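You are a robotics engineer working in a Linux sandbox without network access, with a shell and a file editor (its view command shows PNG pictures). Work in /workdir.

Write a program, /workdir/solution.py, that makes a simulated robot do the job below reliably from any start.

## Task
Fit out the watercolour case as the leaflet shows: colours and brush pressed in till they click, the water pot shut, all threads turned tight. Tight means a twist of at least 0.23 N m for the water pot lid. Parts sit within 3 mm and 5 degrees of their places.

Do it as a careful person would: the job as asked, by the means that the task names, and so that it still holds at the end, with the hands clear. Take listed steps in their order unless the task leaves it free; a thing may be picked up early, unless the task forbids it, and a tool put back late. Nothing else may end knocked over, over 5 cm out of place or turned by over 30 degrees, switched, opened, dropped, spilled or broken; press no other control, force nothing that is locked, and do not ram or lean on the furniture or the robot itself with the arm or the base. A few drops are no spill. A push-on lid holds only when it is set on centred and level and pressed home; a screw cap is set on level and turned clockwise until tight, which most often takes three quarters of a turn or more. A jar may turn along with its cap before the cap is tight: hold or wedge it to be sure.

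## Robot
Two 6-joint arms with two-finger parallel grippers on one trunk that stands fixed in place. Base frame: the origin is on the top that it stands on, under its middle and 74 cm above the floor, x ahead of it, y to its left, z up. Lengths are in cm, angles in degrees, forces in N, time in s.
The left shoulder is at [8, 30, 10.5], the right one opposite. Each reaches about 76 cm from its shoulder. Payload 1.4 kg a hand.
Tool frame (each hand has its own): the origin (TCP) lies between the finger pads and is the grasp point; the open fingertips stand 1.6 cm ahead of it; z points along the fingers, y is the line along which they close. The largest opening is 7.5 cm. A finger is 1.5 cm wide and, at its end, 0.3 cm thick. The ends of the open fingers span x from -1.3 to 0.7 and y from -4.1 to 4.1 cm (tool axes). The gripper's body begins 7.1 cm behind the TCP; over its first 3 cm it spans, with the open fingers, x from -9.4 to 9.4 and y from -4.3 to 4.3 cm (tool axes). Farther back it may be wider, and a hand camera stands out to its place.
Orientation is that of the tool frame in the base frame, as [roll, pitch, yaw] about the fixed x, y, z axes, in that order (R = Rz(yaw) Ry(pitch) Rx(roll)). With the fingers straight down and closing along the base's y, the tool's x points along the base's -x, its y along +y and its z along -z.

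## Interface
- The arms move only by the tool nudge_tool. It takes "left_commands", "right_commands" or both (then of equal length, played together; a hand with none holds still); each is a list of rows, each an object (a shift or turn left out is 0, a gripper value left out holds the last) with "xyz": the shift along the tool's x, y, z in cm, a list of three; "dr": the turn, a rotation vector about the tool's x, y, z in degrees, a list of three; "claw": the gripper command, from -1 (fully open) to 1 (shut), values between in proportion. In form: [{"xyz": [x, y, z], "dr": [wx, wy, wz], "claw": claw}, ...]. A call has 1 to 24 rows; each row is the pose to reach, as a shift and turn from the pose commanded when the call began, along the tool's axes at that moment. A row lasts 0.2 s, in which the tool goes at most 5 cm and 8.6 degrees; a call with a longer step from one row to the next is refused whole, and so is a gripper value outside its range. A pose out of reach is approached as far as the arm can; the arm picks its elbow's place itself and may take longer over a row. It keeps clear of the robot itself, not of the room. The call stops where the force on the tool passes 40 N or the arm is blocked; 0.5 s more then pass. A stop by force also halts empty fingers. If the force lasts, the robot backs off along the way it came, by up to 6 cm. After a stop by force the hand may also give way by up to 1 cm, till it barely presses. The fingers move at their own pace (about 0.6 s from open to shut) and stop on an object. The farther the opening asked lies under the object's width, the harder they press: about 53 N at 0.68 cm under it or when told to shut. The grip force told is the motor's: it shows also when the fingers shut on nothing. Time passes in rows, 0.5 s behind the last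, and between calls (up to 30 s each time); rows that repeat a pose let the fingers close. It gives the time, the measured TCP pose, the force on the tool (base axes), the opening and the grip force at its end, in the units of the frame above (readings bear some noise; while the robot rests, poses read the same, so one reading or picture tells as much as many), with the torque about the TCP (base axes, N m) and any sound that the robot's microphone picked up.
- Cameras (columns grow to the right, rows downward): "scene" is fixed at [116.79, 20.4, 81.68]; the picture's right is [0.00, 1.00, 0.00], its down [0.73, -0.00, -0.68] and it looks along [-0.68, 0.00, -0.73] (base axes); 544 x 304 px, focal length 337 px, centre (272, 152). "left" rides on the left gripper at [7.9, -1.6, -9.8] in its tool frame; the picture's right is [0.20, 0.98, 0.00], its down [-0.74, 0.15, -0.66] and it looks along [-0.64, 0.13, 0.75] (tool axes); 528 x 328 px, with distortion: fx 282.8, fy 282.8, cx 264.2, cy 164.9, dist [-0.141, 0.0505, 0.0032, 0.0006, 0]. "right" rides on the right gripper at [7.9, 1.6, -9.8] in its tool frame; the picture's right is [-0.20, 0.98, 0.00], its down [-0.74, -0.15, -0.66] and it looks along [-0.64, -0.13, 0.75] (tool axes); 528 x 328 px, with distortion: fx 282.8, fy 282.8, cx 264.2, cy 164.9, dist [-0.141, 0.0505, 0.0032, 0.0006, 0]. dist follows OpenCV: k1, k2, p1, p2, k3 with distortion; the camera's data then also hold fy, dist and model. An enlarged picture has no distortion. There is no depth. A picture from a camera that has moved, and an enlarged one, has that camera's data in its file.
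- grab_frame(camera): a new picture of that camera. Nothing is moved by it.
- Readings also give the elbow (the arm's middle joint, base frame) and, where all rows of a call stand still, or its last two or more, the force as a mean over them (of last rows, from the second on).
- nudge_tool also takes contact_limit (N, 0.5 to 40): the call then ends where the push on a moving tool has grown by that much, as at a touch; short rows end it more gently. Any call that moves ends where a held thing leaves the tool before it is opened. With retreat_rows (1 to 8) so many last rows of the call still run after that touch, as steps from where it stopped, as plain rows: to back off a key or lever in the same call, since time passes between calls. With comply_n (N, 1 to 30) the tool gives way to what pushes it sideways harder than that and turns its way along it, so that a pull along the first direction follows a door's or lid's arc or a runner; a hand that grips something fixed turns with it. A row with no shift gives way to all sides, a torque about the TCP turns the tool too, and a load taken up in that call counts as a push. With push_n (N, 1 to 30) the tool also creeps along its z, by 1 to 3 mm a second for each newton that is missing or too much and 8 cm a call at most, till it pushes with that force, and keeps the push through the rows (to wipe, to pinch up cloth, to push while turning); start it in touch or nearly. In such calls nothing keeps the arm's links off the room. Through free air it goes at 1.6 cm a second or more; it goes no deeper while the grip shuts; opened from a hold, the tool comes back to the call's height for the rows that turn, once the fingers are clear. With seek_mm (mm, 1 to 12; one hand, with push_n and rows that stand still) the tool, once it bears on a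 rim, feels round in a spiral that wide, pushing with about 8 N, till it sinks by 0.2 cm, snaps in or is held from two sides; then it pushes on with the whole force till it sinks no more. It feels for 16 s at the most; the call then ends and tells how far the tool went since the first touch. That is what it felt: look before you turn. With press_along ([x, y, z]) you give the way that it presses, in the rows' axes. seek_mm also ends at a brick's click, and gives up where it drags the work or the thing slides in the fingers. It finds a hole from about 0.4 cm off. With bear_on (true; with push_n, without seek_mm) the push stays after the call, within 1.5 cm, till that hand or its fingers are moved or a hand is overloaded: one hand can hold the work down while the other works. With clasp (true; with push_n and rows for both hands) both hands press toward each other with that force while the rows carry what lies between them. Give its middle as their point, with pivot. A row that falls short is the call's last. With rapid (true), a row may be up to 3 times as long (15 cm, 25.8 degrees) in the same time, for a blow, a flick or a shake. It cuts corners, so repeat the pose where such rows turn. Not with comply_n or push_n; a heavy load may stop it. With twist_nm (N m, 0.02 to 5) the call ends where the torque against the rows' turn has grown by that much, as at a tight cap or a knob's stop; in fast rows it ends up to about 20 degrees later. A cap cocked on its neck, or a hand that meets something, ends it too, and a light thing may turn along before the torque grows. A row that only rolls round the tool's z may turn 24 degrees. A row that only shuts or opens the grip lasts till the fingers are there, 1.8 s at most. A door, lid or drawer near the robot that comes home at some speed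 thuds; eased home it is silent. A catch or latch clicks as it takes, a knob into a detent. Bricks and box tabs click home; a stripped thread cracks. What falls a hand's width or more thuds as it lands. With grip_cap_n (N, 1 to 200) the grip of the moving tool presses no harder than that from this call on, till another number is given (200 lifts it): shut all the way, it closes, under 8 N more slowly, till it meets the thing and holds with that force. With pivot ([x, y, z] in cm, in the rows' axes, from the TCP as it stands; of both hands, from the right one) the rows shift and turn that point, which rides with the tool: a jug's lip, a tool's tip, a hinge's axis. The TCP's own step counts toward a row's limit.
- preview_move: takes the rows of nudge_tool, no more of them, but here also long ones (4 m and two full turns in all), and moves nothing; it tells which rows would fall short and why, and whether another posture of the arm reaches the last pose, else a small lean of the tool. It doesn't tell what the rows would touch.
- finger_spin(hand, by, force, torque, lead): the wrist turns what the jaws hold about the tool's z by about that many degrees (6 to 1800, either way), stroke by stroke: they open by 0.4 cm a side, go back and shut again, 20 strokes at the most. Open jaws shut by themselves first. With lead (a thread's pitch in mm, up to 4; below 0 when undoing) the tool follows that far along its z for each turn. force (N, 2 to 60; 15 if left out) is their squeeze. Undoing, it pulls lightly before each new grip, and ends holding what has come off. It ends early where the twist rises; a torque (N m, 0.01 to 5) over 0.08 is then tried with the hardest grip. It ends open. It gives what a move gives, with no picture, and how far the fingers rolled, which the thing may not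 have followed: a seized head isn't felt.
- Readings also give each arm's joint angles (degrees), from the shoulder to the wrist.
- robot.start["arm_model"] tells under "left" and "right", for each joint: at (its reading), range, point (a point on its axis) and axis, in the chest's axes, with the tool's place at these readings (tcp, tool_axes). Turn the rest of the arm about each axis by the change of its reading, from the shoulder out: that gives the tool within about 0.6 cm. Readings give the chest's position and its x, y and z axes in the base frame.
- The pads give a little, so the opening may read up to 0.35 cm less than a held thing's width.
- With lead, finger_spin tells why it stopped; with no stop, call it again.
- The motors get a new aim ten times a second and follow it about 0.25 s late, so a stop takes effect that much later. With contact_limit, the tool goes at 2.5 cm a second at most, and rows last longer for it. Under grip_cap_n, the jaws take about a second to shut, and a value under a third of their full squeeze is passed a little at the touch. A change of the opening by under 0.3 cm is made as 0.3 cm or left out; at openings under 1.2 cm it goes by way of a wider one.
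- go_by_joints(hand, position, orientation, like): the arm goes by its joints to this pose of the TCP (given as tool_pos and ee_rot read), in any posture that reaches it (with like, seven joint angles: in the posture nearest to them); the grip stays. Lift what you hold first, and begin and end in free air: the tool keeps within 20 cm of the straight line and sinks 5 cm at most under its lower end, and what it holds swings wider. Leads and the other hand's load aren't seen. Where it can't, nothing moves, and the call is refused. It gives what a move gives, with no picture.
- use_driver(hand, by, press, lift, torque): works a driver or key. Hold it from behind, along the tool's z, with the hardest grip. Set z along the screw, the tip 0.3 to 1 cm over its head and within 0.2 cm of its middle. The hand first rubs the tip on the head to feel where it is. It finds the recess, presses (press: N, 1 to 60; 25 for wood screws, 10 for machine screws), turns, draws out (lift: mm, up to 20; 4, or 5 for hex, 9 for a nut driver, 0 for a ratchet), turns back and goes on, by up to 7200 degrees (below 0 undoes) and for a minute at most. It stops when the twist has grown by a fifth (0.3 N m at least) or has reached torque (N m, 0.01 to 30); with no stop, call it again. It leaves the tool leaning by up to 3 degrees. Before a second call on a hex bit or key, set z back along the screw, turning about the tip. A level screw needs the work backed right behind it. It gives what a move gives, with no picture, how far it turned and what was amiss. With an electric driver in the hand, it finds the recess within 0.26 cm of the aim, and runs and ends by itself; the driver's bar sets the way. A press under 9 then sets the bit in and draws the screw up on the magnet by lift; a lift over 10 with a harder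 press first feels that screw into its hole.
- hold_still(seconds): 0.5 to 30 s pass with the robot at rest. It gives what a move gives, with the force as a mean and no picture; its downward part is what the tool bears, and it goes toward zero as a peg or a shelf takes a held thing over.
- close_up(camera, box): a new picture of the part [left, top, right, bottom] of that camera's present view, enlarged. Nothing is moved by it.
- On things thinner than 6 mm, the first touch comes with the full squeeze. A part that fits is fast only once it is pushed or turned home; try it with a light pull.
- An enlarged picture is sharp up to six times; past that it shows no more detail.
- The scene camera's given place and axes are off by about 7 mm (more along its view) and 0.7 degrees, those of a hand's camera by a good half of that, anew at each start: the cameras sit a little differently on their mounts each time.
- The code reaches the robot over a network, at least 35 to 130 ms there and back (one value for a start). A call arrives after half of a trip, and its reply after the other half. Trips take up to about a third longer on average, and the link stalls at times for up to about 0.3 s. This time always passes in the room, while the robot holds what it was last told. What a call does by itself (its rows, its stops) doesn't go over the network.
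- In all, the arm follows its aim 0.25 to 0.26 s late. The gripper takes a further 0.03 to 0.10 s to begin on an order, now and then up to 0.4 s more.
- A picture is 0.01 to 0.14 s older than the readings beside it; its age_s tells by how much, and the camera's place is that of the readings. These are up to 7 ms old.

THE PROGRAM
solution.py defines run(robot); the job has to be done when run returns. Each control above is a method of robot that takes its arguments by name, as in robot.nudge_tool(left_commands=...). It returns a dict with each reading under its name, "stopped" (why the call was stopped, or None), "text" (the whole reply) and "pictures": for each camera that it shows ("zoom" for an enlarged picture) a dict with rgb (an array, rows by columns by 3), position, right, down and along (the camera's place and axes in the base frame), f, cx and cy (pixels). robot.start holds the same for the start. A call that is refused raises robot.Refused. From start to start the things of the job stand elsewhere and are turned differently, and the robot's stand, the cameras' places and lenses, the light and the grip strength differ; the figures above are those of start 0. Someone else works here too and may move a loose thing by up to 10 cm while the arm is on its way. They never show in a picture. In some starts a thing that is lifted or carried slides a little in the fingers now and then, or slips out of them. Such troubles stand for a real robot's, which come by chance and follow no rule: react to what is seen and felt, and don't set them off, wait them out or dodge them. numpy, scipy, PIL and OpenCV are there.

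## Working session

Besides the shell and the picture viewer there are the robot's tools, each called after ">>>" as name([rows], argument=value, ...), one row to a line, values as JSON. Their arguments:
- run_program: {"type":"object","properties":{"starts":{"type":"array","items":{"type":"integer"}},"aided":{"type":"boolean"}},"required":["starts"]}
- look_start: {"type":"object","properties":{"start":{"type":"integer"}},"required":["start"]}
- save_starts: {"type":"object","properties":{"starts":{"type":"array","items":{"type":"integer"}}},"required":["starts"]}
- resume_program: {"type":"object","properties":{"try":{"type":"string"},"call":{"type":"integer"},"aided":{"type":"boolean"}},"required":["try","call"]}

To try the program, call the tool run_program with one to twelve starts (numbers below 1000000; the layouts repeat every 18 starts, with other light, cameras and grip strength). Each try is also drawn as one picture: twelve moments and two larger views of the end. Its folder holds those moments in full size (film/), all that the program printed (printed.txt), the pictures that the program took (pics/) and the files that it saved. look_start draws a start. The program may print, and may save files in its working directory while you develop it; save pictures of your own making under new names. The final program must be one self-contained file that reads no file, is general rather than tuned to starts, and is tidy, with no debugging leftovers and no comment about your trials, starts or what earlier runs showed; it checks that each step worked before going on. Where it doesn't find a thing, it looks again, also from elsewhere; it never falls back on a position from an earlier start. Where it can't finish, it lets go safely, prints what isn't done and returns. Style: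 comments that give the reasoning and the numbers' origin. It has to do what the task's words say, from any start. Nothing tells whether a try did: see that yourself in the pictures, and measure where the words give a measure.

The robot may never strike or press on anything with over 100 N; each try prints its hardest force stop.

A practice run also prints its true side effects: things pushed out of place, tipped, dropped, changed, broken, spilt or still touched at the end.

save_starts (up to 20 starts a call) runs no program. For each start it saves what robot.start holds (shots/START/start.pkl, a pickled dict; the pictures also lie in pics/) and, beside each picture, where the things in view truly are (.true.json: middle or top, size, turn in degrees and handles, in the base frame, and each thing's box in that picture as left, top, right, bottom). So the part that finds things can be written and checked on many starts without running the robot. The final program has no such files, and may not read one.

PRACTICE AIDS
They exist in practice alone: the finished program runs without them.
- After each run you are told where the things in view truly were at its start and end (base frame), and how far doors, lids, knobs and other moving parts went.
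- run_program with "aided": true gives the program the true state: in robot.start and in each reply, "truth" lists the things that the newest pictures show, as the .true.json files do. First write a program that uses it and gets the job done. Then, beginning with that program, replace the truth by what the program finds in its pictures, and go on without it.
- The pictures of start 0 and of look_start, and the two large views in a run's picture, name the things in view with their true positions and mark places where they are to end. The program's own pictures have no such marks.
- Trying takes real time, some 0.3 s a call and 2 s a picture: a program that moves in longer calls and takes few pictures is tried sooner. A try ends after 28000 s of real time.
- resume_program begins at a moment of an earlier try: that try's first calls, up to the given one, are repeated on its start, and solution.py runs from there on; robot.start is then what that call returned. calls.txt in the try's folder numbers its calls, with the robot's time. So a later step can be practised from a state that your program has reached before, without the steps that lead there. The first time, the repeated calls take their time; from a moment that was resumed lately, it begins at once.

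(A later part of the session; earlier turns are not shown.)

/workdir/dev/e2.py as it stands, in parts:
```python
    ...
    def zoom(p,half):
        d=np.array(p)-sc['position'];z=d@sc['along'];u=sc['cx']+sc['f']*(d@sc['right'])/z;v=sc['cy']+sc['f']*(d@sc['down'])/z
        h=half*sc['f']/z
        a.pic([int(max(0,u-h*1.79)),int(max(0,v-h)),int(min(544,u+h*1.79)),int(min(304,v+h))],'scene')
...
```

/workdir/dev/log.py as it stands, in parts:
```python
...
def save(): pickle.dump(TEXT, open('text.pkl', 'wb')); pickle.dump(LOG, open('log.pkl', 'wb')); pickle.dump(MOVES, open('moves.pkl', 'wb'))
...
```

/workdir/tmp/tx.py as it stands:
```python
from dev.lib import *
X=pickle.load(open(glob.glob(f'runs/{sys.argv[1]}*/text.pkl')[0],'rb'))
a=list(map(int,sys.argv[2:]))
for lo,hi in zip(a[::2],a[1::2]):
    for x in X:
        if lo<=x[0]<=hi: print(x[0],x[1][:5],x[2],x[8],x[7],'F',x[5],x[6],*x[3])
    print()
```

View /workdir/tmp/l0.png

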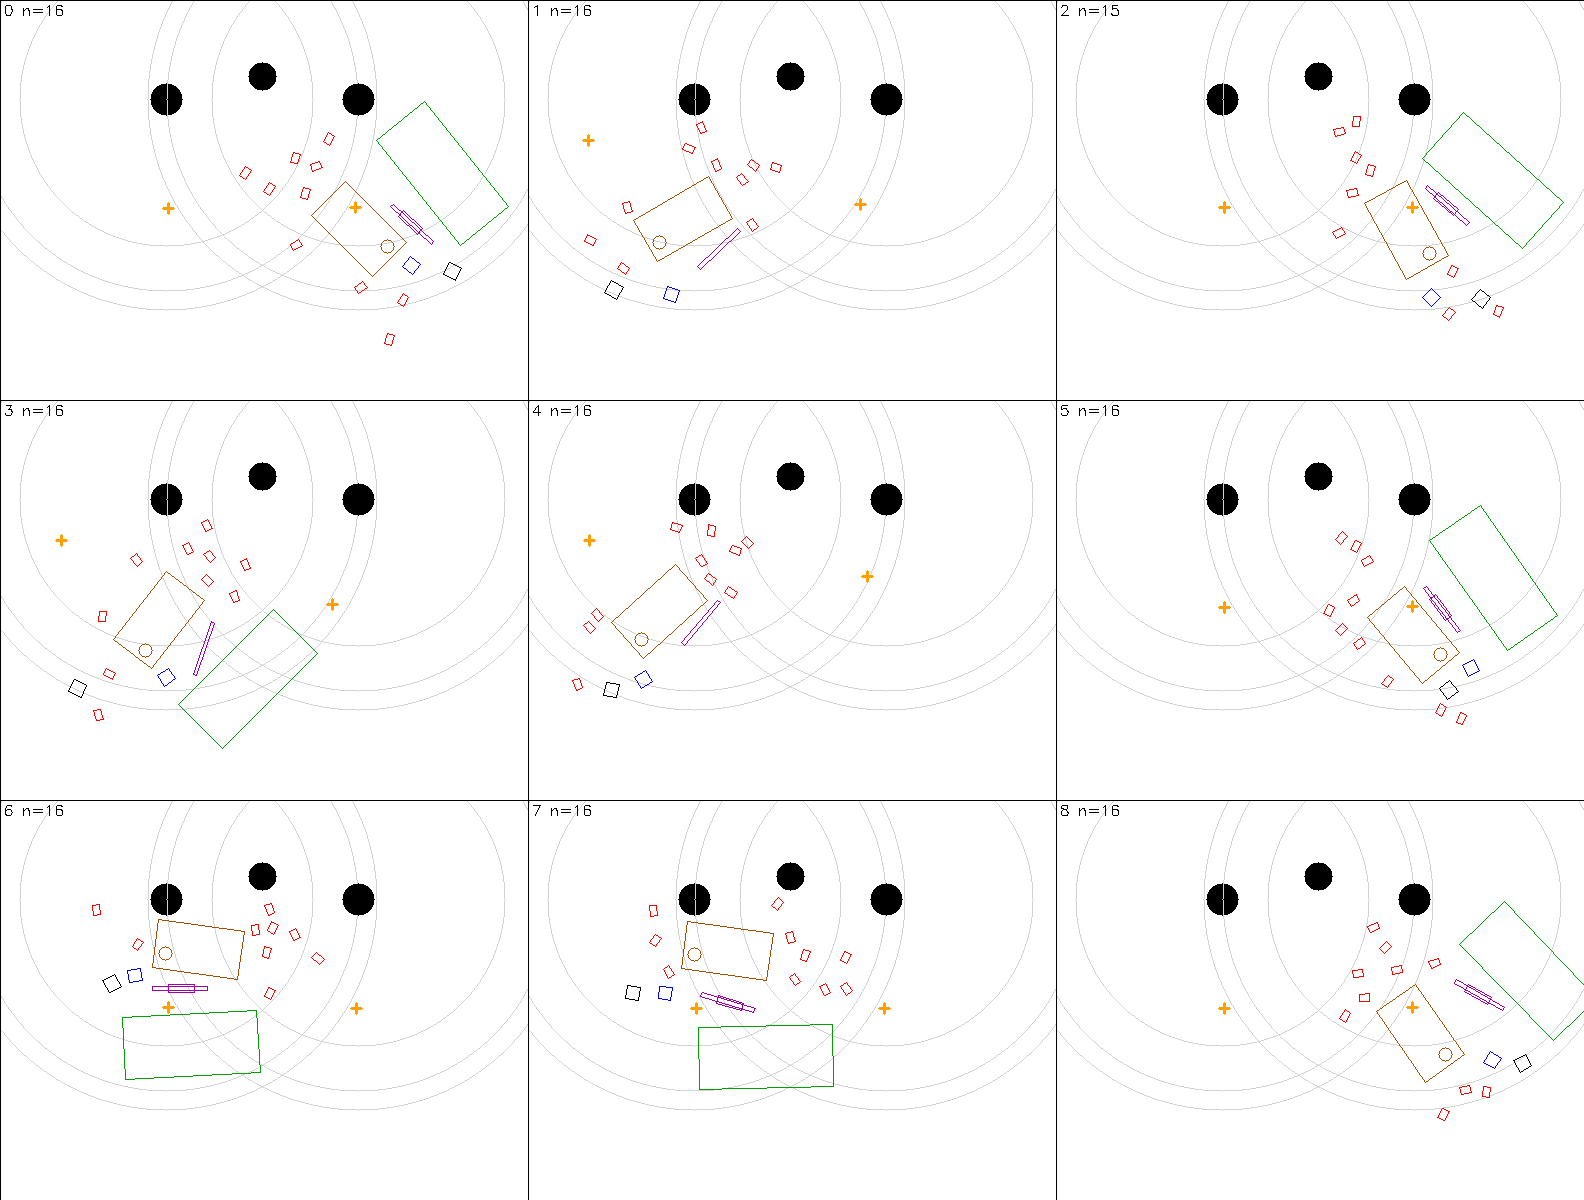

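```bash
cd /workdir && python3 -c "
from PIL import Image
import glob
fs=sorted(glob.glob('runs/003_start9/pics/*zoom.png'))+sorted(glob.glob('runs/002_start0/pics/*zoom.png'))[:3]
ims=[Image.open(f).convert('RGB') for f in fs]
print([i.size for i in ims])
W=Image.new('RGB',(1500,800))
for k,i in enumerate(ims):
    i.thumbnail((500,400)); W.paste(i,(500*(k%3),400*(k//3)))
W.save('tmp/a.png')"
```

```text
[(544, 304), (544, 304), (544, 304), (544, 304), (544, 304), (544, 304)]
```

View /workdir/tmp/a.png

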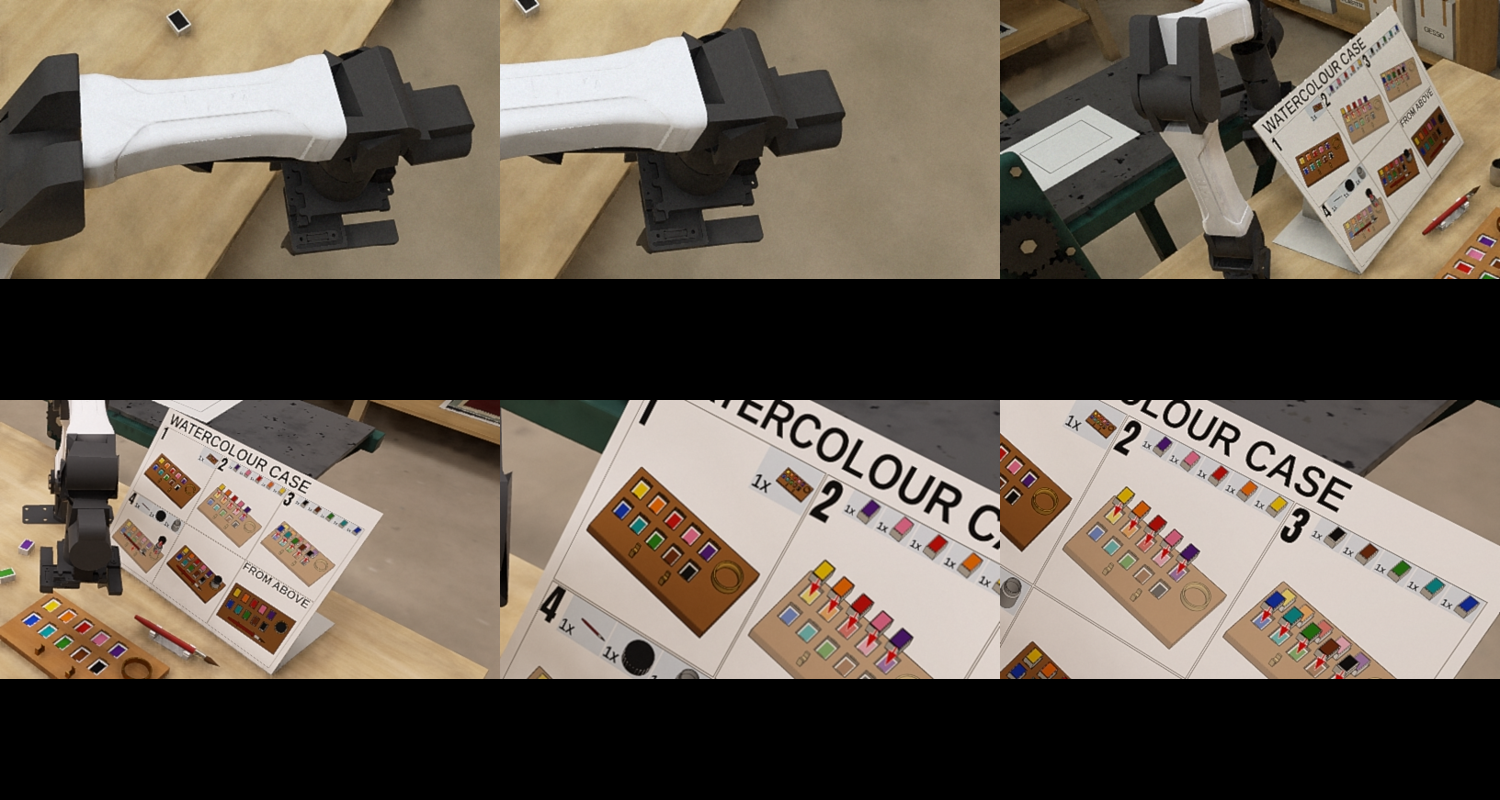

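>>> run_program(starts=[212,216,213,204], aided=true)

```text
start 212: the program ran to its end; ended at 1303 s after 900 calls; force stops 0; side effects: none; picture: runs/061_start212/film.png
truly, at the start (base frame, cm): watercolour case middle [48.3, -39.6, 1.5], turned -48.0 degrees; water pot middle [69.9, -42.1, 2.2], turned -45.0 degrees; watercolour block middle [31.2, -30.9, 0.8], turned -80.0 degrees; watercolour block middle [30.2, -12.7, 0.8], turned -6.0 degrees; watercolour block middle [34.7, -20.0, 0.8], turned -26.0 degrees; watercolour block middle [51.4, -60.3, 0.8], turned -49.0 degrees; watercolour block middle [44.4, -18.4, 0.8], turned -45.0 degrees; watercolour block middle [66.0, -68.0, 0.8], turned -73.0 degrees; watercolour block middle [22.1, -29.2, 0.8], turned -45.0 degrees; watercolour block middle [35.9, -27.4, 0.8], turned -63.0 degrees; watercolour block middle [47.3, -58.2, 0.8], turned -48.0 degrees; watercolour block middle [18.8, -25.4, 0.8], turned -49.0 degrees; water pot lid middle [61.8, -53.0, 0.7], turned 128.0 degrees; travel brush middle [54.0, -25.1, 1.8], turned -38.0 degrees; etching press drive gear middle [51.1, 29.8, 7.0], turned to 0.0 degrees (shut 0.0, open 360.0); etching press roller middle [66.2, 45.0, 16.3], turned to 0.0 degrees (shut 0.0, open 360.0)
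truly, at the end (base frame, cm): watercolour case middle [48.2, -39.6, 1.5], turned -48.0 degrees; water pot middle [56.9, -45.3, 3.8], turned -19.0 degrees; watercolour block middle [44.2, -28.6, 1.9], turned -48.0 degrees; watercolour block middle [46.8, -31.5, 1.9], turned -48.0 degrees; watercolour block middle [49.4, -34.4, 1.9], turned -48.0 degrees; watercolour block middle [52.0, -37.3, 1.9], turned -48.0 degrees; watercolour block middle [54.6, -40.2, 1.9], turned -48.0 degrees; watercolour block middle [40.3, -32.1, 1.9], turned -47.0 degrees; watercolour block middle [42.9, -35.0, 1.9], turned -48.0 degrees; watercolour block middle [45.5, -37.9, 1.9], turned -48.0 degrees; watercolour block middle [48.1, -40.7, 1.9], turned -48.0 degrees; watercolour block middle [50.8, -43.6, 1.9], turned -48.0 degrees; water pot lid middle [56.9, -45.3, 5.9], turned 23.0 degrees; travel brush middle [43.9, -43.3, 2.7], turned -48.0 degrees; etching press drive gear middle [51.1, 29.8, 7.0], turned to 0.0 degrees (shut 0.0, open 360.0); brush rest middle [53.5, -24.7, 0.9], turned -38.0 degrees
truly, parts that move: etching press drive gear turns from 0 (shut) to 360 (open) degrees: 0 at the start, 0 to 0 on the way, 0 at the end; etching press roller turns from 0 (shut) to 360 (open) degrees: 0 at the start, 0 to 0 on the way, 0 at the end

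== 0 0 survey == 35 47 purple . 35 pick r40 t20 == 62 84 pink . 62 pick r55 t25 . 65 search pink . 67 pick r55 t25 . 102 press_on_top   STOP 113 147.4 stopped in row 2 (right hand): the arm was blocked (hand on something outside); the commanded pose is now the measured one
click_in: the pink doesn't click
 . 117 pick r47 t15 . 121 search pinkclick_in: the pink is nowhere to be seen
 . 177 search pinkclick_in: the pink is nowhere to be seen
 . 237 search pinkclick_in: the pink is nowhere to be seen
 == 293 425 red . 293 pick r30 t10 == 320 457 orange . 320 pick r30 t5 == 344 484 yellow . 344 pick r25 t0 == 370 511 black . 370 pick r14 t10 == 396 547 brown . 396 pick r51 t20  . slid 412 brown [-0.17  0.   -0.36 -0.    1.   -0.  ]
click_in: the hand has no room at the place of the brown
 . 415 set_down brown . 422 pick r31 t10 == 444 598 green . 444 pick r30 t5 == 478 634 teal . 478 pick r16 t0 == 504 665 blue . 504 drag blue [ 67. -69.] t63 [-10.   6.] . 514 pick r60 t40 . 519 drag blue [ 57. -63.] t36 [-10.   6.] . 529 pick r48 t15 . 532 pick r51 t20 . 559 press_on_top  == 568 772 pink . 568 search pinkclick_in: the pink is nowhere to be seen
 . 623 search pink . 651 pick r47 t10 == 679 922 brush . 679 pick r48 t15
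== 710 955 ready_other_hand . 737 look_at_case 
== 739 1014 shut_pot . 739 pick r66 t50 . 751 set_down pot  . slid 755 pot [-0.27  0.08 -0.35 -0.   -5.    0.  ]
 . 759 pick r61 t35 . 765 search lid . 768 pick r61 t35 . 772 pick r61 t45 . 784 set_down lid . 791 pick r31 t0 . 840 tighten  0.04 0.19 0.28 0.33 0.44
== 856 1237 seat_pot . 856 set_down shut pot . 864 pick r31 t30 . 876 look_at_case  0.71,-0.28,-0.11,-0.11
== 898 1296 clear_offAll parts are in place.
calls 900 cpu 94

start 216: the program ran to its end; ended at 850 s after 600 calls; force stops 0; side effects: none; picture: runs/061_start216/film.png
truly, at the start (base frame, cm): watercolour case middle [46.6, 30.1, 1.5], turned 45.0 degrees; water pot middle [57.9, 46.5, 2.2], turned 51.0 degrees; watercolour block middle [51.6, 10.6, 0.8], turned 32.0 degrees; watercolour block middle [34.1, 2.2, 0.8], turned 56.0 degrees; watercolour block middle [24.4, 10.3, 0.8], turned 75.0 degrees; watercolour block middle [68.8, 44.0, 0.8], turned 57.0 degrees; watercolour block middle [18.4, 20.9, 0.8], turned 61.0 degrees; watercolour block middle [81.0, 39.8, 0.8], turned 73.0 degrees; watercolour block middle [35.4, 13.5, 0.8], turned 72.0 degrees; watercolour block middle [27.0, 16.9, 0.8], turned 21.0 degrees; watercolour block middle [64.9, 30.8, 0.8], turned 37.0 degrees; watercolour block middle [29.0, -5.3, 0.8], turned 57.0 degrees; water pot lid middle [59.9, 59.4, 0.7], turned -116.0 degrees; travel brush middle [45.1, 46.8, 1.8], turned 47.0 degrees; brush rest middle [44.6, 46.3, 0.9], turned 47.0 degrees; watercolour leaflet middle [29.2, 56.3, 13.3], turned 39.0 degrees
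truly, at the end (base frame, cm): watercolour case middle [46.6, 30.1, 1.5], turned 44.0 degrees; water pot middle [52.0, 39.1, 3.8], turned 153.0 degrees; watercolour block middle [35.7, 25.6, 1.9], turned 44.0 degrees; watercolour block middle [38.5, 28.4, 1.9], turned -136.0 degrees; watercolour block middle [41.3, 31.1, 1.9], turned -136.0 degrees; watercolour block middle [44.1, 33.8, 1.9], turned -136.0 degrees; watercolour block middle [46.9, 36.6, 1.9], turned -136.0 degrees; watercolour block middle [39.4, 21.9, 1.9], turned 45.0 degrees; watercolour block middle [42.1, 24.7, 1.9], turned 44.0 degrees; watercolour block middle [44.9, 27.4, 1.9], turned 44.0 degrees; watercolour block middle [47.7, 30.1, 1.9], turned 44.0 degrees; watercolour block middle [50.5, 32.9, 1.9], turned 44.0 degrees; water pot lid middle [52.0, 39.1, 5.9], turned -121.0 degrees; travel brush middle [50.4, 26.0, 2.7], turned 44.0 degrees; watercolour leaflet middle [29.2, 56.3, 13.3], turned 39.0 degrees; brush rest middle [44.6, 46.3, 0.9], turned 47.0 degrees

== 0 0 survey == 38 45 purple . 38 pick r15 t10 == 71 88 pink . 71 drag pink [69. 44.] t42 [-7. -3.] . 78 pick r56 t35 . 81 pick r58 t40 . 91 set_down pink . 98 pick r28 t5 == 121 163 red . 121 pick r27 t5  . slid 133 red [ 0.16  0.02  0.   -0.    5.   -0.  ]
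 . 149 press_on_top  == 160 215 orange . 160 pick r40 t5 == 187 253 yellow . 187 pick r50 t15 == 208 279 black . 208 pick r42 t15 == 237 312 brown . 237 pick r59 t40 . 250 set_down brown . 257 pick r37 t10 == 284 375 green . 284 pick r25 t5 == 308 403 teal . 308 pick r34 t5 == 340 440 blue . 340 drag blue [81. 40.] t72 [-2. -3.] . 352 drag blue [79. 37.] t66 [-11.  -5.] . 370 pick r62 t40click_in: a place is out of the arm's reach
 . 373 drag blue [69. 32.] t48 [-10.  -6.] . 382 pick r53 t20 . 385 pick r55 t25 == 426 565 brush . 426 pick r42 t15
== 448 589 ready_other_hand . 472 look_at_case 
== 474 640 shut_pot . 474 pick r55 t25 . 484 set_down pot . 491 pick r62 t40 . 501 set_down lid . 508 pick r31 t0 . 550 tighten  0.07 0.19 0.25 0.35 0.38
== 565 805 seat_pot . 565 set_down shut pot . 572 pick r25 t20 . 582 look_at_case  0.82,0.24,-0.11,-0.22
== 599 847 clear_offAll parts are in place.
calls 600 cpu 55

start 213: the simulator could not run this start; take another

start 204: the program ran to its end; ended at 617 s after 461 calls; force stops 0; side effects: none; picture: runs/061_start204/film.png
truly, at the start (base frame, cm): watercolour case middle [21.7, -20.0, 1.5], turned -98.0 degrees; water pot middle [29.8, -39.8, 2.2], turned -81.0 degrees; watercolour block middle [15.0, 3.2, 0.8], turned -118.0 degrees; watercolour block middle [24.5, 17.4, 0.8], turned -44.0 degrees; watercolour block middle [15.7, -2.2, 0.8], turned -82.0 degrees; watercolour block middle [35.4, 2.3, 0.8], turned -117.0 degrees; watercolour block middle [9.3, -51.7, 0.8], turned -84.0 degrees; watercolour block middle [17.1, 10.1, 0.8], turned -63.0 degrees; watercolour block middle [22.7, 1.4, 0.8], turned -105.0 degrees; watercolour block middle [20.1, -38.9, 0.8], turned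 -125.0 degrees; watercolour block middle [9.1, 2.3, 0.8], turned -69.0 degrees; water pot lid middle [32.4, -47.0, 0.7], turned 118.0 degrees; travel brush middle [34.0, -25.8, 1.8], turned -90.0 degrees; watercolour leaflet middle [51.5, -22.2, 13.3], turned -87.0 degrees; brush rest middle [34.0, -25.2, 0.9], turned -90.0 degrees; etching press drive gear middle [72.2, 30.0, 7.0], turned to 0.0 degrees (shut 0.0, open 360.0)
truly, at the end (base frame, cm): watercolour case middle [21.7, -20.1, 1.5], turned -98.0 degrees; water pot middle [22.8, -30.4, 3.8], turned -176.0 degrees; watercolour block middle [27.5, -9.9, 1.9], turned -98.0 degrees; watercolour block middle [27.0, -13.7, 1.9], turned 82.0 degrees; watercolour block middle [26.4, -17.6, 1.9], turned -97.0 degrees; watercolour block middle [25.9, -21.5, 1.9], turned 83.0 degrees; watercolour block middle [25.4, -25.3, 1.9], turned 82.0 degrees; watercolour block middle [22.4, -9.2, 1.9], turned 82.0 degrees; watercolour block middle [21.8, -13.0, 1.9], turned -97.0 degrees; watercolour block middle [21.3, -16.9, 1.9], turned 82.0 degrees; watercolour block middle [20.8, -20.7, 1.9], turned -98.0 degrees; watercolour block middle [20.2, -24.6, 1.9], turned -98.0 degrees; water pot lid middle [22.8, -30.4, 5.9], turned 32.0 degrees; travel brush middle [16.1, -19.1, 2.7], turned -98.0 degrees; brush rest middle [34.0, -25.2, 0.9], turned -90.0 degrees; watercolour leaflet middle [51.5, -22.2, 13.3], turned -87.0 degrees
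truly, parts that move: etching press drive gear turns from 0 (shut) to 360 (open) degrees: 0 at the start, 0 to 0 on the way, 0 at the end

== 0 0 survey . 34 search pink == 43 41 purple . 43 pick r44 t5 == 69 79 pink . 69 pick r20 t5 . 92 press_on_top  == 100 118 red . 100 pick r30 t0 . 123 press_on_top  == 132 155 orange . 132 pick r51 t20 . 136 pick r51 t15 == 158 190 yellow . 158 pick r35 t0 == 183 216 black . 183 drag black [9. 3.] t30 [4. 2.]  STOP 187 219.6 stopped in row 1 (right hand): the arm was blocked (arm near the robot's body); the commanded pose is now the measured one
click_in: the hand met something: stopped in row 1 (right hand): the arm was blocked (arm near the robot's body); the commanded pose is now the measured one
 . 190 drag black [9. 2.] t30 [4. 2.] . 197 pick r35 t0 . 200 pick r34 t0 == 224 258 brown . 224 pick r17 t5 == 247 286 green . 247 pick r36 t5 == 277 325 teal . 277 pick r42 t5 == 300 353 blue . 300 pick r22 t0 == 323 386 brush . 323 pick r29 t10
== 345 408 ready_other_hand . 368 look_at_case 
== 370 457 shut_pot . 370 pick r31 t0 . 412 tighten  0.09 0.15 0.29 0.31 0.40
== 429 576 seat_pot . 429 set_down shut pot . 436 pick r34 t5 0.74,-0.03,-0.06,-0.14
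== 460 615 clear_offAll parts are in place.
calls 461 cpu 47
```

```bash
cd /workdir && ./py tmp/tx.py 061_start212 67 124 | cut -c1-130; cat tmp/show.py tmp/q22.py; ./py tmp/q22.py 061_start212 pink | head -50
```

```text
67 grab_ None _logged [ 45.92 -55.09  15.67] F None None
68 nudge 97.7 follow [ 51.17 -60.07   6.63] F [-9.1, 5.5, -2.9] 4.79
69 nudge 98.6 follow [ 51.24 -60.21   6.71] F [-8.0, 5.0, -3.0] 4.79
70 previ None hover [ 51.24 -60.21   6.71] F None None
71 grab_ None _logged [ 51.24 -60.21   6.71] F None None
72 nudge 100.3 follow [ 51.7  -60.44   4.06] F [0.5, -0.4, 2.5] 4.79
73 nudge 101.9 follow [ 51.65 -60.38   2.21] F [8.2, -5.1, 1.6] 4.79
74 nudge 102.9 follow [ 51.7 -60.4   2.3] F [8.8, -5.4, 0.4] 4.79
75 nudge 104.3 set_opening [ 51.69 -60.38   2.31] F [7.0, -4.5, 1.1] 3.09
76 nudge 107.1 follow [ 51.63 -60.35   6.37] F [-9.2, 5.8, -3.1] 3.09
77 nudge 111.7 follow [ 52.12 -36.99   7.45] F [6.9, -0.8, 1.5] 3.09
78 previ None hover [ 52.12 -36.99   7.45] F None None
79 grab_ None _logged [ 52.12 -36.99   7.45] F None None
80 nudge 113.4 follow [ 51.85 -37.11   5.53] F [6.8, 0.5, 0.6] 3.09
81 nudge 114.4 follow [ 51.78 -37.18   4.08] F [0.5, 1.5, 2.8] 3.09
82 nudge 115.3 follow [ 51.83 -37.21   4.19] F [-6.4, 0.2, -2.1] 3.09
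83 nudge 116.3 follow [ 51.82 -37.24   4.21] F [-7.6, 0.3, -1.2] 3.09
84 nudge 117.2 follow [ 51.93 -37.25   4.36] F [-8.4, -0.4, -1.3] 3.09
85 grab_ None _logged [ 51.93 -37.25   4.36] F None None
86 nudge 118.5 follow [ 51.95 -37.26   4.23] F [6.3, -1.5, 0.8] 3.09
87 nudge 119.5 follow [ 51.94 -37.14   4.2 ] F [2.7, 0.5, -1.9] 3.09
88 grab_ None _logged [ 51.94 -37.14   4.2 ] F None None
89 nudge 120.9 follow [ 51.96 -37.14   4.49] F [5.7, -0.5, -0.8] 3.09
90 nudge 121.8 follow [ 51.69 -37.05   4.32] F [3.2, -0.5, 0.5] 3.09
91 nudge 122.9 follow [ 51.71 -37.1    4.34] F [-0.7, 0.2, 0.1] 3.09
92 nudge 123.8 follow [ 51.8  -37.13   4.37] F [-0.4, -0.4, -0.2] 3.09
93 grab_ None _logged [ 51.8  -37.13   4.37] F None None
94 nudge 125.4 follow [ 51.71 -37.13   3.62] F [0.3, 0.4, 5.6] 3.09
95 nudge 127.9 bear [ 51.64 -37.16   3.5 ] F [-4.8, -0.2, 6.9] 3.09
96 nudge 128.9 bear [ 51.67 -37.12   3.37] F [-1.4, 0.2, 10.3] 3.09
97 nudge 129.8 bear [ 51.55 -37.07   3.21] F [-1.1, 0.5, 16.6] 3.09
98 nudge 130.8 bear [ 51.43 -37.07   3.01] F [-1.3, 0.8, 21.6] 3.09
99 nudge 131.8 bear [ 51.24 -37.05   2.37] F [-1.3, 0.6, 25.1] 3.09
100 nudge 132.9 relax [ 51.71 -37.05   3.56] F [-1.3, 0.0, 4.9] 3.09
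101 nudge 133.9 set_opening [ 51.71 -37.11   3.56] F [-0.3, -0.3, 0.9] 3.89
102 nudge 135.2 follow [ 51.85 -37.06   7.95] F [-1.4, 0.6, -3.4] 3.89
103 nudge 137.8 follow [ 51.84 -37.3    8.43] F [-6.8, 2.0, -2.4] 0.0
104 previ None hover [ 51.84 -37.3    8.43] F None None
105 nudge 139.2 follow [ 51.52 -37.32   4.92] F [0.9, 0.3, 5.1] 0.0
106 nudge 140.2 follow [ 52.   -37.77   4.98] F [1.3, 0.0, 0.7] 0.0
107 nudge 141.2 follow [ 51.94 -37.53   4.91] F [-7.7, 1.1, -1.2] 0.0
108 nudge 142.4 follow [ 51.88 -37.51   4.73] F [1.7, -0.6, 9.2] 0.0
109 nudge 143.3 bear [ 51.69 -37.47   4.59] F [-3.3, 0.1, 7.9] 0.0
110 nudge 144.3 bear [ 51.61 -37.46   4.33] F [-3.7, -0.2, 16.7] 0.0
111 nudge 145.3 bear [ 51.48 -37.45   4.04] F [0.1, -0.9, 22.3] 0.0
112 nudge 146.2 bear [ 51.34 -37.42   3.46] F [-2.5, -0.4, 25.8] 0.0
113 nudge 147.4 bear [ 51.76 -37.46   4.57] F [-0.1, 1.9, 7.3] 0.0
114 go_by 148.2 command [ 51.77 -37.44   4.76] F [-3.1, 0.3, 2.5] 0.0
115 nudge 148.9 relax [ 51.83 -37.46   4.82] F [-0.7, -0.9, 2.0] 0.0
116 nudge 150.3 follow [ 51.71 -37.38   9.17] F [0.0, 0.6, -2.7] 0.0
117 hold_ 151.3 attempt [ 51.66 -37.37   9.19] F [0.1, 0.0, -4.0] 0.0
118 go_by 152.2 command [ 51.59 -37.36   9.09] F [-0.6, 0.7, -0.4] 0.0
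119 nudge 154.5 follow [ 51.58 -37.36   7.32] F [-0.6, -1.2, 2.0] 4.75
120 previ None hover [ 51.58 -37.36   7.32] F None None
121 grab_ None _logged [ 51.58 -37.36   7.32] F None None
122 nudge 158.8 follow [ 44.92 -35.21  15.53] F [5.0, -1.5, 2.2] 4.75
123 grab_ None _logged [ 44.92 -35.21  15.53] F None None
124 grab_ None search [ 44.92 -35.21  15.53] F None None

from dev.lib import *
# usage: show.py run tag [first last]   (run like 027_start41)
L=[l for l in pickle.load(open(glob.glob(f'runs/{sys.argv[1]}*/log.pkl')[0],'rb')) if l[0]=='pic' and sys.argv[2] in l[4]]
a,b=(int(x) for x in sys.argv[3:5]) if len(sys.argv)>3 else (0,12)
ims=[]
for k,l in enumerate(L[a:b]):
    im=l[1]['rgb'].copy(); cv2.putText(im,'%d t%.0f'%(a+k,l[9]),(4,16),0,0.6,(255,0,0),2); ims.append(im)
print(len(L));wr(tile(ims,3))
from dev.lib import *
# the true place of a block relative to its well, in each picture of its step
run,name=sys.argv[1:3]
case=None
for p in pics(run):
    c=[t for t in p[10] or [] if t['name']=='watercolour case']
    if c: case=level(*c[0]['centre'][:2],0,c[0]['yaw'])
    if p[4]!=name: continue
    B=[t for t in p[10] if t['name']=='watercolour block']
    at=(p[2]@p[6])[:3,3] if p[8] else p[5][name][:3,3] if name in p[5] else None
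    if at is None: continue
    t=min(B,key=lambda t:norm(np.array(t['centre'])-at-.8*UP))
    est=carry(inv(p[5]['case']),at+.8*UP)-WELLS[name]
    print('%.0f'%p[9],p[8],'true',carry(inv(case),t['centre'])-WELLS[name],'yaw %.0f'%wrap(t['yaw']-yaw_of(case),180),'tilt',t['tilt'],'est',est,t['centre'])
87 None true [ 16.66 -15.95  -0.4 ] yaw -1 tilt 0 est [ 16.31 -16.03  -0.46] [51.4, -60.3, 0.8]
99 None true [ 16.66 -15.95  -0.4 ] yaw -1 tilt 0 est [ 16.61 -15.92  -0.46] [51.4, -60.3, 0.8]
112 pink true [-0.26  0.23  4.9 ] yaw 0 tilt 0 est [-0.07  0.24  4.73] [52.1, -36.9, 6.1]
117 pink true [-0.25 -0.05  1.9 ] yaw 0 tilt 0 est [0.1  0.   1.65] [51.9, -37.1, 3.1]
120 pink true [-0.25 -0.05  1.6 ] yaw 0 tilt 1 est [0.02 0.02 1.53] [51.9, -37.1, 2.8]
124 pink true [-0.39 -0.06  1.9 ] yaw 0 tilt 0 est [0.01 0.03 1.62] [51.8, -37.0, 3.1]
154 None true [-0.25 -0.05  0.9 ] yaw 0 tilt 15 est [ 0.  -0.   0.8] [51.9, -37.1, 2.1]
892 None true [-0.18  0.02  0.9 ] yaw 0 tilt 15 est [ 0.01 -0.02  0.83] [51.9, -37.1, 2.1]
904 pink true [-0.25 -0.05  4.7 ] yaw -1 tilt 2 est [ 0.04 -0.06  4.75] [51.8, -37.1, 5.9]
912 pink true [-0.11 -0.04  1.7 ] yaw 0 tilt 2 est [-0.07 -0.11  1.58] [51.9, -37.2, 2.9]
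```

```bash
cd /workdir && cat src/c3_held.py && sed -n 1,175p src/c2_find.py && ./py tmp/show.py 061_start212 pink 3 12
```

```text
def edges_of(name, eye):
    """The edges of a held thing that an eye (in its frame) can see, each as six points."""
    t = np.linspace(-1, 1, 6)[:, None]
    if name in COLOURS:
        # Front is the upright face toward the eye, which stays bright between the fingers. The
        # block's edges are rounded, so its outline lies a little inside its box.
        k = np.abs(eye[:2]).argmax()
        front, side = np.eye(3)[k] * np.sign(eye[k]), np.eye(3)[1 - k]
        depth, width, top = BLOCK[k] / 2, BLOCK[1 - k] / 2, UP * BLOCK[2]
        across, rim = t * side * (width - 0.4), (BLOCK[0] - PAINT[0]) / 2
        return np.array([top + front * (depth - rim) + across, top - front * (depth - 0.05) + across,
                         front * (depth - 0.05) + 0.05 * UP + across]
                        + [top + s * side * (width - rim) + front * (depth - 0.8 + 0.5 * t) for s in (1, -1)]
                        + [top / 2 * (1 + 0.6 * t) + s * side * (width - 0.02) + front * (depth - 0.02) for s in (1, -1)])

    # Round things: the near half of each lower rim, and the far part of the upper one.
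    def arcs(radius, height, angles):
        return [radius * heading(bearing(eye) + angle + 14 * t[:, 0]) + UP * height for angle in angles]

    if name == "pot":
        return np.array(arcs(MOUTH_RADIUS, POT_HEIGHT, (0, 30, -30, 60, -60, 165, -165)) + arcs(POT_RADIUS, 0.1, (0, 30, -30)))
    rims = arcs(LID_RADIUS, HEIGHTS[name] - LID_HEIGHT, (0, 30, -30, 58, -58)) + arcs(LID_RADIUS, HEIGHTS[name], (165, -165))
    return np.array(rims + arcs(POT_RADIUS, 0.1, (0, 30, -30) if name == "shut pot" else ()))


def find_in_hand(view, tool_pose, name, in_hand):
    """Where a thing sits between the fingers, which let it slide and tip only in their own plane,
    and how strong its edges are there (over 0.4 when it is seen)."""
    # Steps of colour count relative to the brightness around, so that shade doesn't matter.
    light = cv2.GaussianBlur(view.rgb.mean(2), (0, 0), 4)[..., None] + 25
    slopes = np.concatenate(np.gradient(cv2.GaussianBlur(view.rgb, (0, 0), 0.6), axis=(1, 0)), axis=2) / light
    pads = pose(p=(0, 0, 0.95))
    points = carry(inv(pads) @ in_hand, edges_of(name, carry(inv(tool_pose @ in_hand), view.eye)).reshape(-1, 3))
    sight = carry(inv(tool_pose @ pads), view.eye)
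    best, sight = np.zeros(4), sight / norm(sight)
    for steps, counts in (((0.1, 0.1, 0.1, 6), (10, 1, 8, 4)), ((0.04, 0.04, 0.05, 2), (3, 2, 3, 2)), ((0.02, 0.02, 0.02, 1), (2, 1, 2, 1))):
        slides = best + np.array(grid(*(step * np.arange(-n, n + 1) for step, n in zip(steps, counts)))).T
        moves = pads @ pose(rot(1, slides[:, 3]), slides[:, :3])
        at = view.pixels(carry(tool_pose @ moves, points)).reshape(len(moves), -1, 6, 2)
        along = np.gradient(at, axis=2)
        along /= norm(along, axis=-1, keepdims=True) + 1e-9
        seen = np.nan_to_num(view.sample(at, slopes))
        across = seen[..., :3] * along[..., 1:] - seen[..., 3:] * along[..., :1]
        strengths = np.sqrt(norm(across.mean(2), axis=-1))
        if name in COLOURS:  # a face that is seen edge on must not claim one step for both its edges
            apart = (at[:, 1:3] - at[:, :1]) * along[:, :1, :, ::-1]
            strengths[:, 1:3] *= np.clip(np.abs((apart[..., 0] - apart[..., 1]).mean(2)) / 3 - 0.5, 0, 1)
        strength = strengths.mean(1)
        # It most likely sits where it was gripped. A slide has to show clearly, most of all one
        # along the line of sight, which changes only its size in the picture, and a tip of the flat lid.
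        k = (strength - 0.02 * np.minimum(np.abs(slides) / [0.3, 0.2, 0.15, 2], 2) @ [1, 1, 1, 2 if name == "lid" else 1]
             - 0.12 * np.abs(slides[:, :3] @ sight)).argmax()
        best = slides[k]
    return moves[k] @ inv(pads) @ in_hand, strength[k]


# The paints as the cameras show them beside a white of 255.
PAINTS = np.array([[252, 240, 50], [250, 158, 32], [228, 42, 32], [251, 168, 210], [121, 53, 174],
                   [42, 87, 217], [32, 190, 194], [71, 165, 42], [155, 86, 38], [42, 38, 38]], float)


def unlikeness(rgb, white):
    """How far colours are from each of the ten paints; about 1 for a fair match. The hue counts
    most, as the exposure is only known roughly."""
    a, b = np.nan_to_num(rgb, nan=255.0)[..., None, :] * (255 / white) + 25, PAINTS + 25
    top, paint_top = a.max(-1, keepdims=True), b.max(-1, keepdims=True)
    return ((a / top - b / paint_top) ** 2).sum(-1) / 0.2 ** 2 + (np.log(top / paint_top)[..., 0] / 0.3) ** 2


def well_colours(filled):
    """Where the colour of each well lies in the case's frame, and its size."""
    return (np.array([WELLS[c] + UP * (BLOCK[2] - SNAP) * (c in filled) for c in COLOURS]),
            np.array([PAINT if c in filled else LABEL for c in COLOURS]))


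def find_case(view, guess, reach, turn, filled=()):
    """Search round the guess for the pattern of the ten wells' colours on the brown board. Gives
    the best pose and its score, to which each colour that is there adds about 0.7."""
    step, pad = 0.4, 36  # cells of a top view; no part of the board lies over 36 cells from its middle
    cells = int(reach / step)
    span = step * np.arange(-cells - pad, cells + pad + 1)
    x, y = np.meshgrid(span + guess[0, 3], span + guess[1, 3], indexing="ij")
    spots = well_colours(filled)[0]
    white = np.percentile(view.rgb.max(2), 97)
    tops = {z: view.sample(view.pixels(np.stack([x, y, 0 * x + z], -1))).astype(np.float32) for z in set(spots[:, 2])}
    planes = {z: np.exp(-unlikeness(top, white) / 2).astype(np.float32) for z, top in tops.items()}
    # A colour counts by how much it stands out from its surroundings, so plain wood gives nothing.
    maps = [planes[z][..., k] for k, z in enumerate(spots[:, 2])]
    maps = [np.maximum(cv2.blur(m, (3, 3)) - cv2.blur(m, (11, 11)), 0) ** 0.5 for m in maps]
    # The bare board adds up to 1.5; its green is 0.6 of its red, that of the table 0.8.
    red, green, blue = np.moveaxis(np.nan_to_num(tops[min(tops)]), -1, 0)
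    bare = [(x, y, 0) for x in (-11, -7, 0, 7, 11) for y in (-6, -4)] + [(x, y, 0) for x in (7, 12) for y in (-1, 6.4)]
    brown = cv2.blur(((green < 0.7 * red) & (green > 0.4 * red) & (blue < 0.8 * green) & (red > 50)).astype(np.float32), (3, 3))
    spots, maps = np.r_[spots, bare], maps + [brown * 1.5 / len(bare)] * len(bare)
    best, n = (guess, -1), 2 * cells + 1
    for yaw in yaw_of(guess) + np.arange(-turn, turn + 0.1, 2.5):
        offsets = np.round(spots @ rot(2, yaw).T / step).astype(int) + pad
        total = sum(m[i:i + n, j:j + n] for m, (i, j, _) in zip(maps, offsets))
        i, j = np.unravel_index(total.argmax(), total.shape)
        if total[i, j] > best[1]:
            best = level(x[i + pad, 0], y[0, j + pad], 0, yaw), total[i, j]
    return best


def rectangle(size, counts=(5, 7)):
    """Points on the sides of a level rectangle, clear of its corners, and the sides' normals."""
    points, normals = [], []
    for axis, count in ((1, counts[0]), (0, counts[1])):
        for sign, along in itertools.product((-1, 1), np.linspace(-0.78, 0.78, count)):
            normals.append(np.eye(3)[axis] * sign)
            points.append((normals[-1] + np.eye(3)[1 - axis] * along) * np.r_[size, 0] / 2)
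    return np.array(points), np.array(normals)


def across_outline(view, T, points, tangents, inside):
    """The pixels of an outline's points (in the frame T), and its normals in the picture,
    which point away from the points inside."""
    at = view.pixels(carry(T, points))
    along = view.pixels(carry(T, points + 0.01 * tangents)) - at
    across = np.c_[-along[:, 1], along[:, 0]] / (norm(along, axis=1)[:, None] + 1e-9)
    return at, across * np.sign(((at - view.pixels(carry(T, inside))) * across).sum(1))[:, None]


def scan(view, at, across, reach, inner, outer, image=None, least=0.5):
    """Look across an outline for a step from the colour inner toward the colour outer, by at least
    that part of the way. Gives the pixels found, and which of them can be trusted."""
    steps = np.arange(-np.ceil(reach) - 3, np.ceil(reach) + 3.1, 0.5)
    colours = view.sample(at[:, None] + across[:, None] * steps[:, None], image)
    shape = (len(at), colours.shape[2])
    inner, contrast = np.broadcast_to(inner, shape), np.broadcast_to(np.subtract(outer, inner), shape)
    size = np.maximum(norm(contrast, axis=1), 1)[:, None]
    if image is None:
        # The hand's shade darkens a bright paint by a quarter in places; a line's inner end tells where.
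        shade = ((colours[:, :3].mean(1) * inner).sum(1) + 60 ** 2) / ((inner ** 2).sum(1) + 60 ** 2)
        colours /= np.clip(np.nan_to_num(shade, nan=1), 0.75, 1.25)[:, None, None]
    mix = ((colours - inner[:, None]) * contrast[:, None]).sum(2) / size ** 2
    slope = np.nan_to_num(gaussian_filter1d(mix, 1.3, axis=1, order=1))
    # Of several steps the right one has the inner colour just behind it.
    behind = np.nan_to_num(norm(colours - inner[:, None], axis=2) / size, nan=9)
    behind = np.minimum(np.roll(behind, 4, axis=1), np.roll(behind, 6, axis=1))
    rows, k = np.arange(len(at)), (slope * (behind < 0.33))[:, 6:-6].argmax(1) + 6
    before, peak, after = slope[rows, k - 1], slope[rows, k], slope[rows, k + 1]
    offset = steps[k] + 0.25 * (after - before) / np.maximum(2 * peak - before - after, 1e-6)
    rise = np.max([mix[rows, k + d] for d in (2, 3, 4, 5)], axis=0)
    good = (peak > 0.045) & (peak >= np.maximum(before, after)) & (behind[rows, k] < 0.33) & (rise > least)
    return at + across * np.clip(offset, -reach - 1, reach + 1)[:, None], good


class Fit:
    """A thing's pose T, fitted to the edges of a picture; share is the part of its outline that
    was found where it should be."""

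    def __init__(self, view, T, edges, spread, reach, slack=1.0):
        """edges(T, reach) gives outline points in the thing's frame, their normals in the picture
        and what scan found. spread is how far T may be off (shifts and turns in its own frame),
        reach the same in pixels, and slack how many pixels the outline's shape may be off."""
        # A seventh unknown: blur moves an edge toward its dark side, by 0.35 pixels or so.
        spread, x = np.r_[np.maximum(spread, 1e-4), 0.12], np.zeros(7)
        self.T, self.share = T, 0.0
        for window in np.maximum((reach, reach / 2, 0, 0), slack + np.array([1.5, 1.5, 1.5, 0.5])):
            points, across, found, good = edges(self.T, window)
            self.agree = np.zeros(len(good), bool)
            if good.sum() < 6:
                return

            def misses(x):
                at = view.pixels(carry(T @ twist(x * spread), points[good]))
                return ((at - found[good]) * across[good]).sum(1) - 0.35 + x[6] * spread[6]

            # Gauss-Newton, with less weight on edges that lie far from the outline.
            for _ in range(4):
                r = misses(x)
                J = np.array([misses(x + 0.01 * e) - r for e in np.eye(7)]).T / 0.01
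                soft = max(0.3 * slack, 1.5 * np.median(np.abs(r)))
                weight = 1 / (1 + (r / soft) ** 2) / (2 * soft) ** 2
                H = J.T @ (J * weight[:, None])
                x = x - np.linalg.solve(H + np.eye(7), J.T @ (weight * r) + x)
            self.T = T @ twist(x * spread)
        r = np.abs(misses(x))
        self.agree[good] = r < slack
        self.share, self.error, self.strain = self.agree.mean(), np.median(r), norm(x)
        self.covariance = (inv(H + np.eye(7)) * np.outer(spread, spread))[:6, :6]


def colour_within(view, T, centre, size):
    x, y = grid(np.linspace(-0.25, 0.25, 3) * size[0], np.linspace(-0.3, 0.3, 5) * size[1])
    colours = view.sample(view.pixels(carry(T, centre + np.c_[x, y, 0 * x])))
    return np.median(np.nan_to_num(colours, nan=128), axis=0)


def white_round(view, T, centre, size):
    """The colour of the white rim, 0.15 cm wide, round a patch of paint."""
    points = np.concatenate([rectangle(size + k)[0] for k in (0.05, 0.15, 0.25)]) + centre
    colours = np.nan_to_num(view.sample(view.pixels(carry(T, points))))
    return np.maximum(colours[np.argsort(-colours.min(1))[2:14]].mean(0), 1)


def fit_patches(view, T, centres, sizes, spread, reach, least=0.5):
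    """Fit the outlines of white-rimmed patches of colour that lie level in the frame T."""
    sides = [rectangle(size) for size in sizes]
    points = np.concatenate([p + centre for (p, _), centre in zip(sides, centres)])
    normals, count = np.concatenate([n for _, n in sides]), len(sides[0][0])

    def edges(T, window):
        inner = np.array([colour_within(view, T, c, s) for c, s in zip(centres, sizes)])
        white = np.max([white_round(view, T, c, s) for c, s in zip(centres, sizes)], axis=0)
        at, across = across_outline(view, T, points, np.cross(UP, normals), points - 0.1 * normals)
        return points, across, *scan(view, at, across, window, np.repeat(inner, count, 0), white, None, least)

    return Fit(view, T, edges, spread, reach)


def fit_block(view, T, spread, reach):
    # The paint hides most of the far rim, so there the step is a small one.
    return fit_patches(view, T, [UP * BLOCK[2]], [PAINT], spread, reach, 0.3)


def paint_of(view, T):
    """How unlike each of the ten paints the top of the block at T is."""
    paint, white = (f(view, T, UP * BLOCK[2], PAINT) for f in (colour_within, white_round))
    # Orange under a sheen is as pale as yellow in the shade, but their hues stay 8 degrees apart or more.
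    hue, hues = (bearing(rgb @ heading(np.array([0, 120, 240]))) for rgb in (paint / white, PAINTS))
    off_hue = np.minimum((wrap(hue - hues) / 10) ** 2, 4) * (np.ptp(PAINTS, axis=1) > 50)
    return unlikeness(paint, white) + off_hue + 9 * (white.min() < 70)  # even in the shade its rim is brighter


# What is dark about the lid (all of it) and the pot (its mouth): circles, as (radius, height).
DARK = {"lid": [(LID_RADIUS, 0.0), (LID_RADIUS, LID_HEIGHT)], "pot": [(MOUTH_RADIUS, POT_HEIGHT)],
        "shut pot": [(LID_RADIUS, LID_SHUT), (LID_RADIUS, LID_SHUT + LID_HEIGHT)]}
97
```

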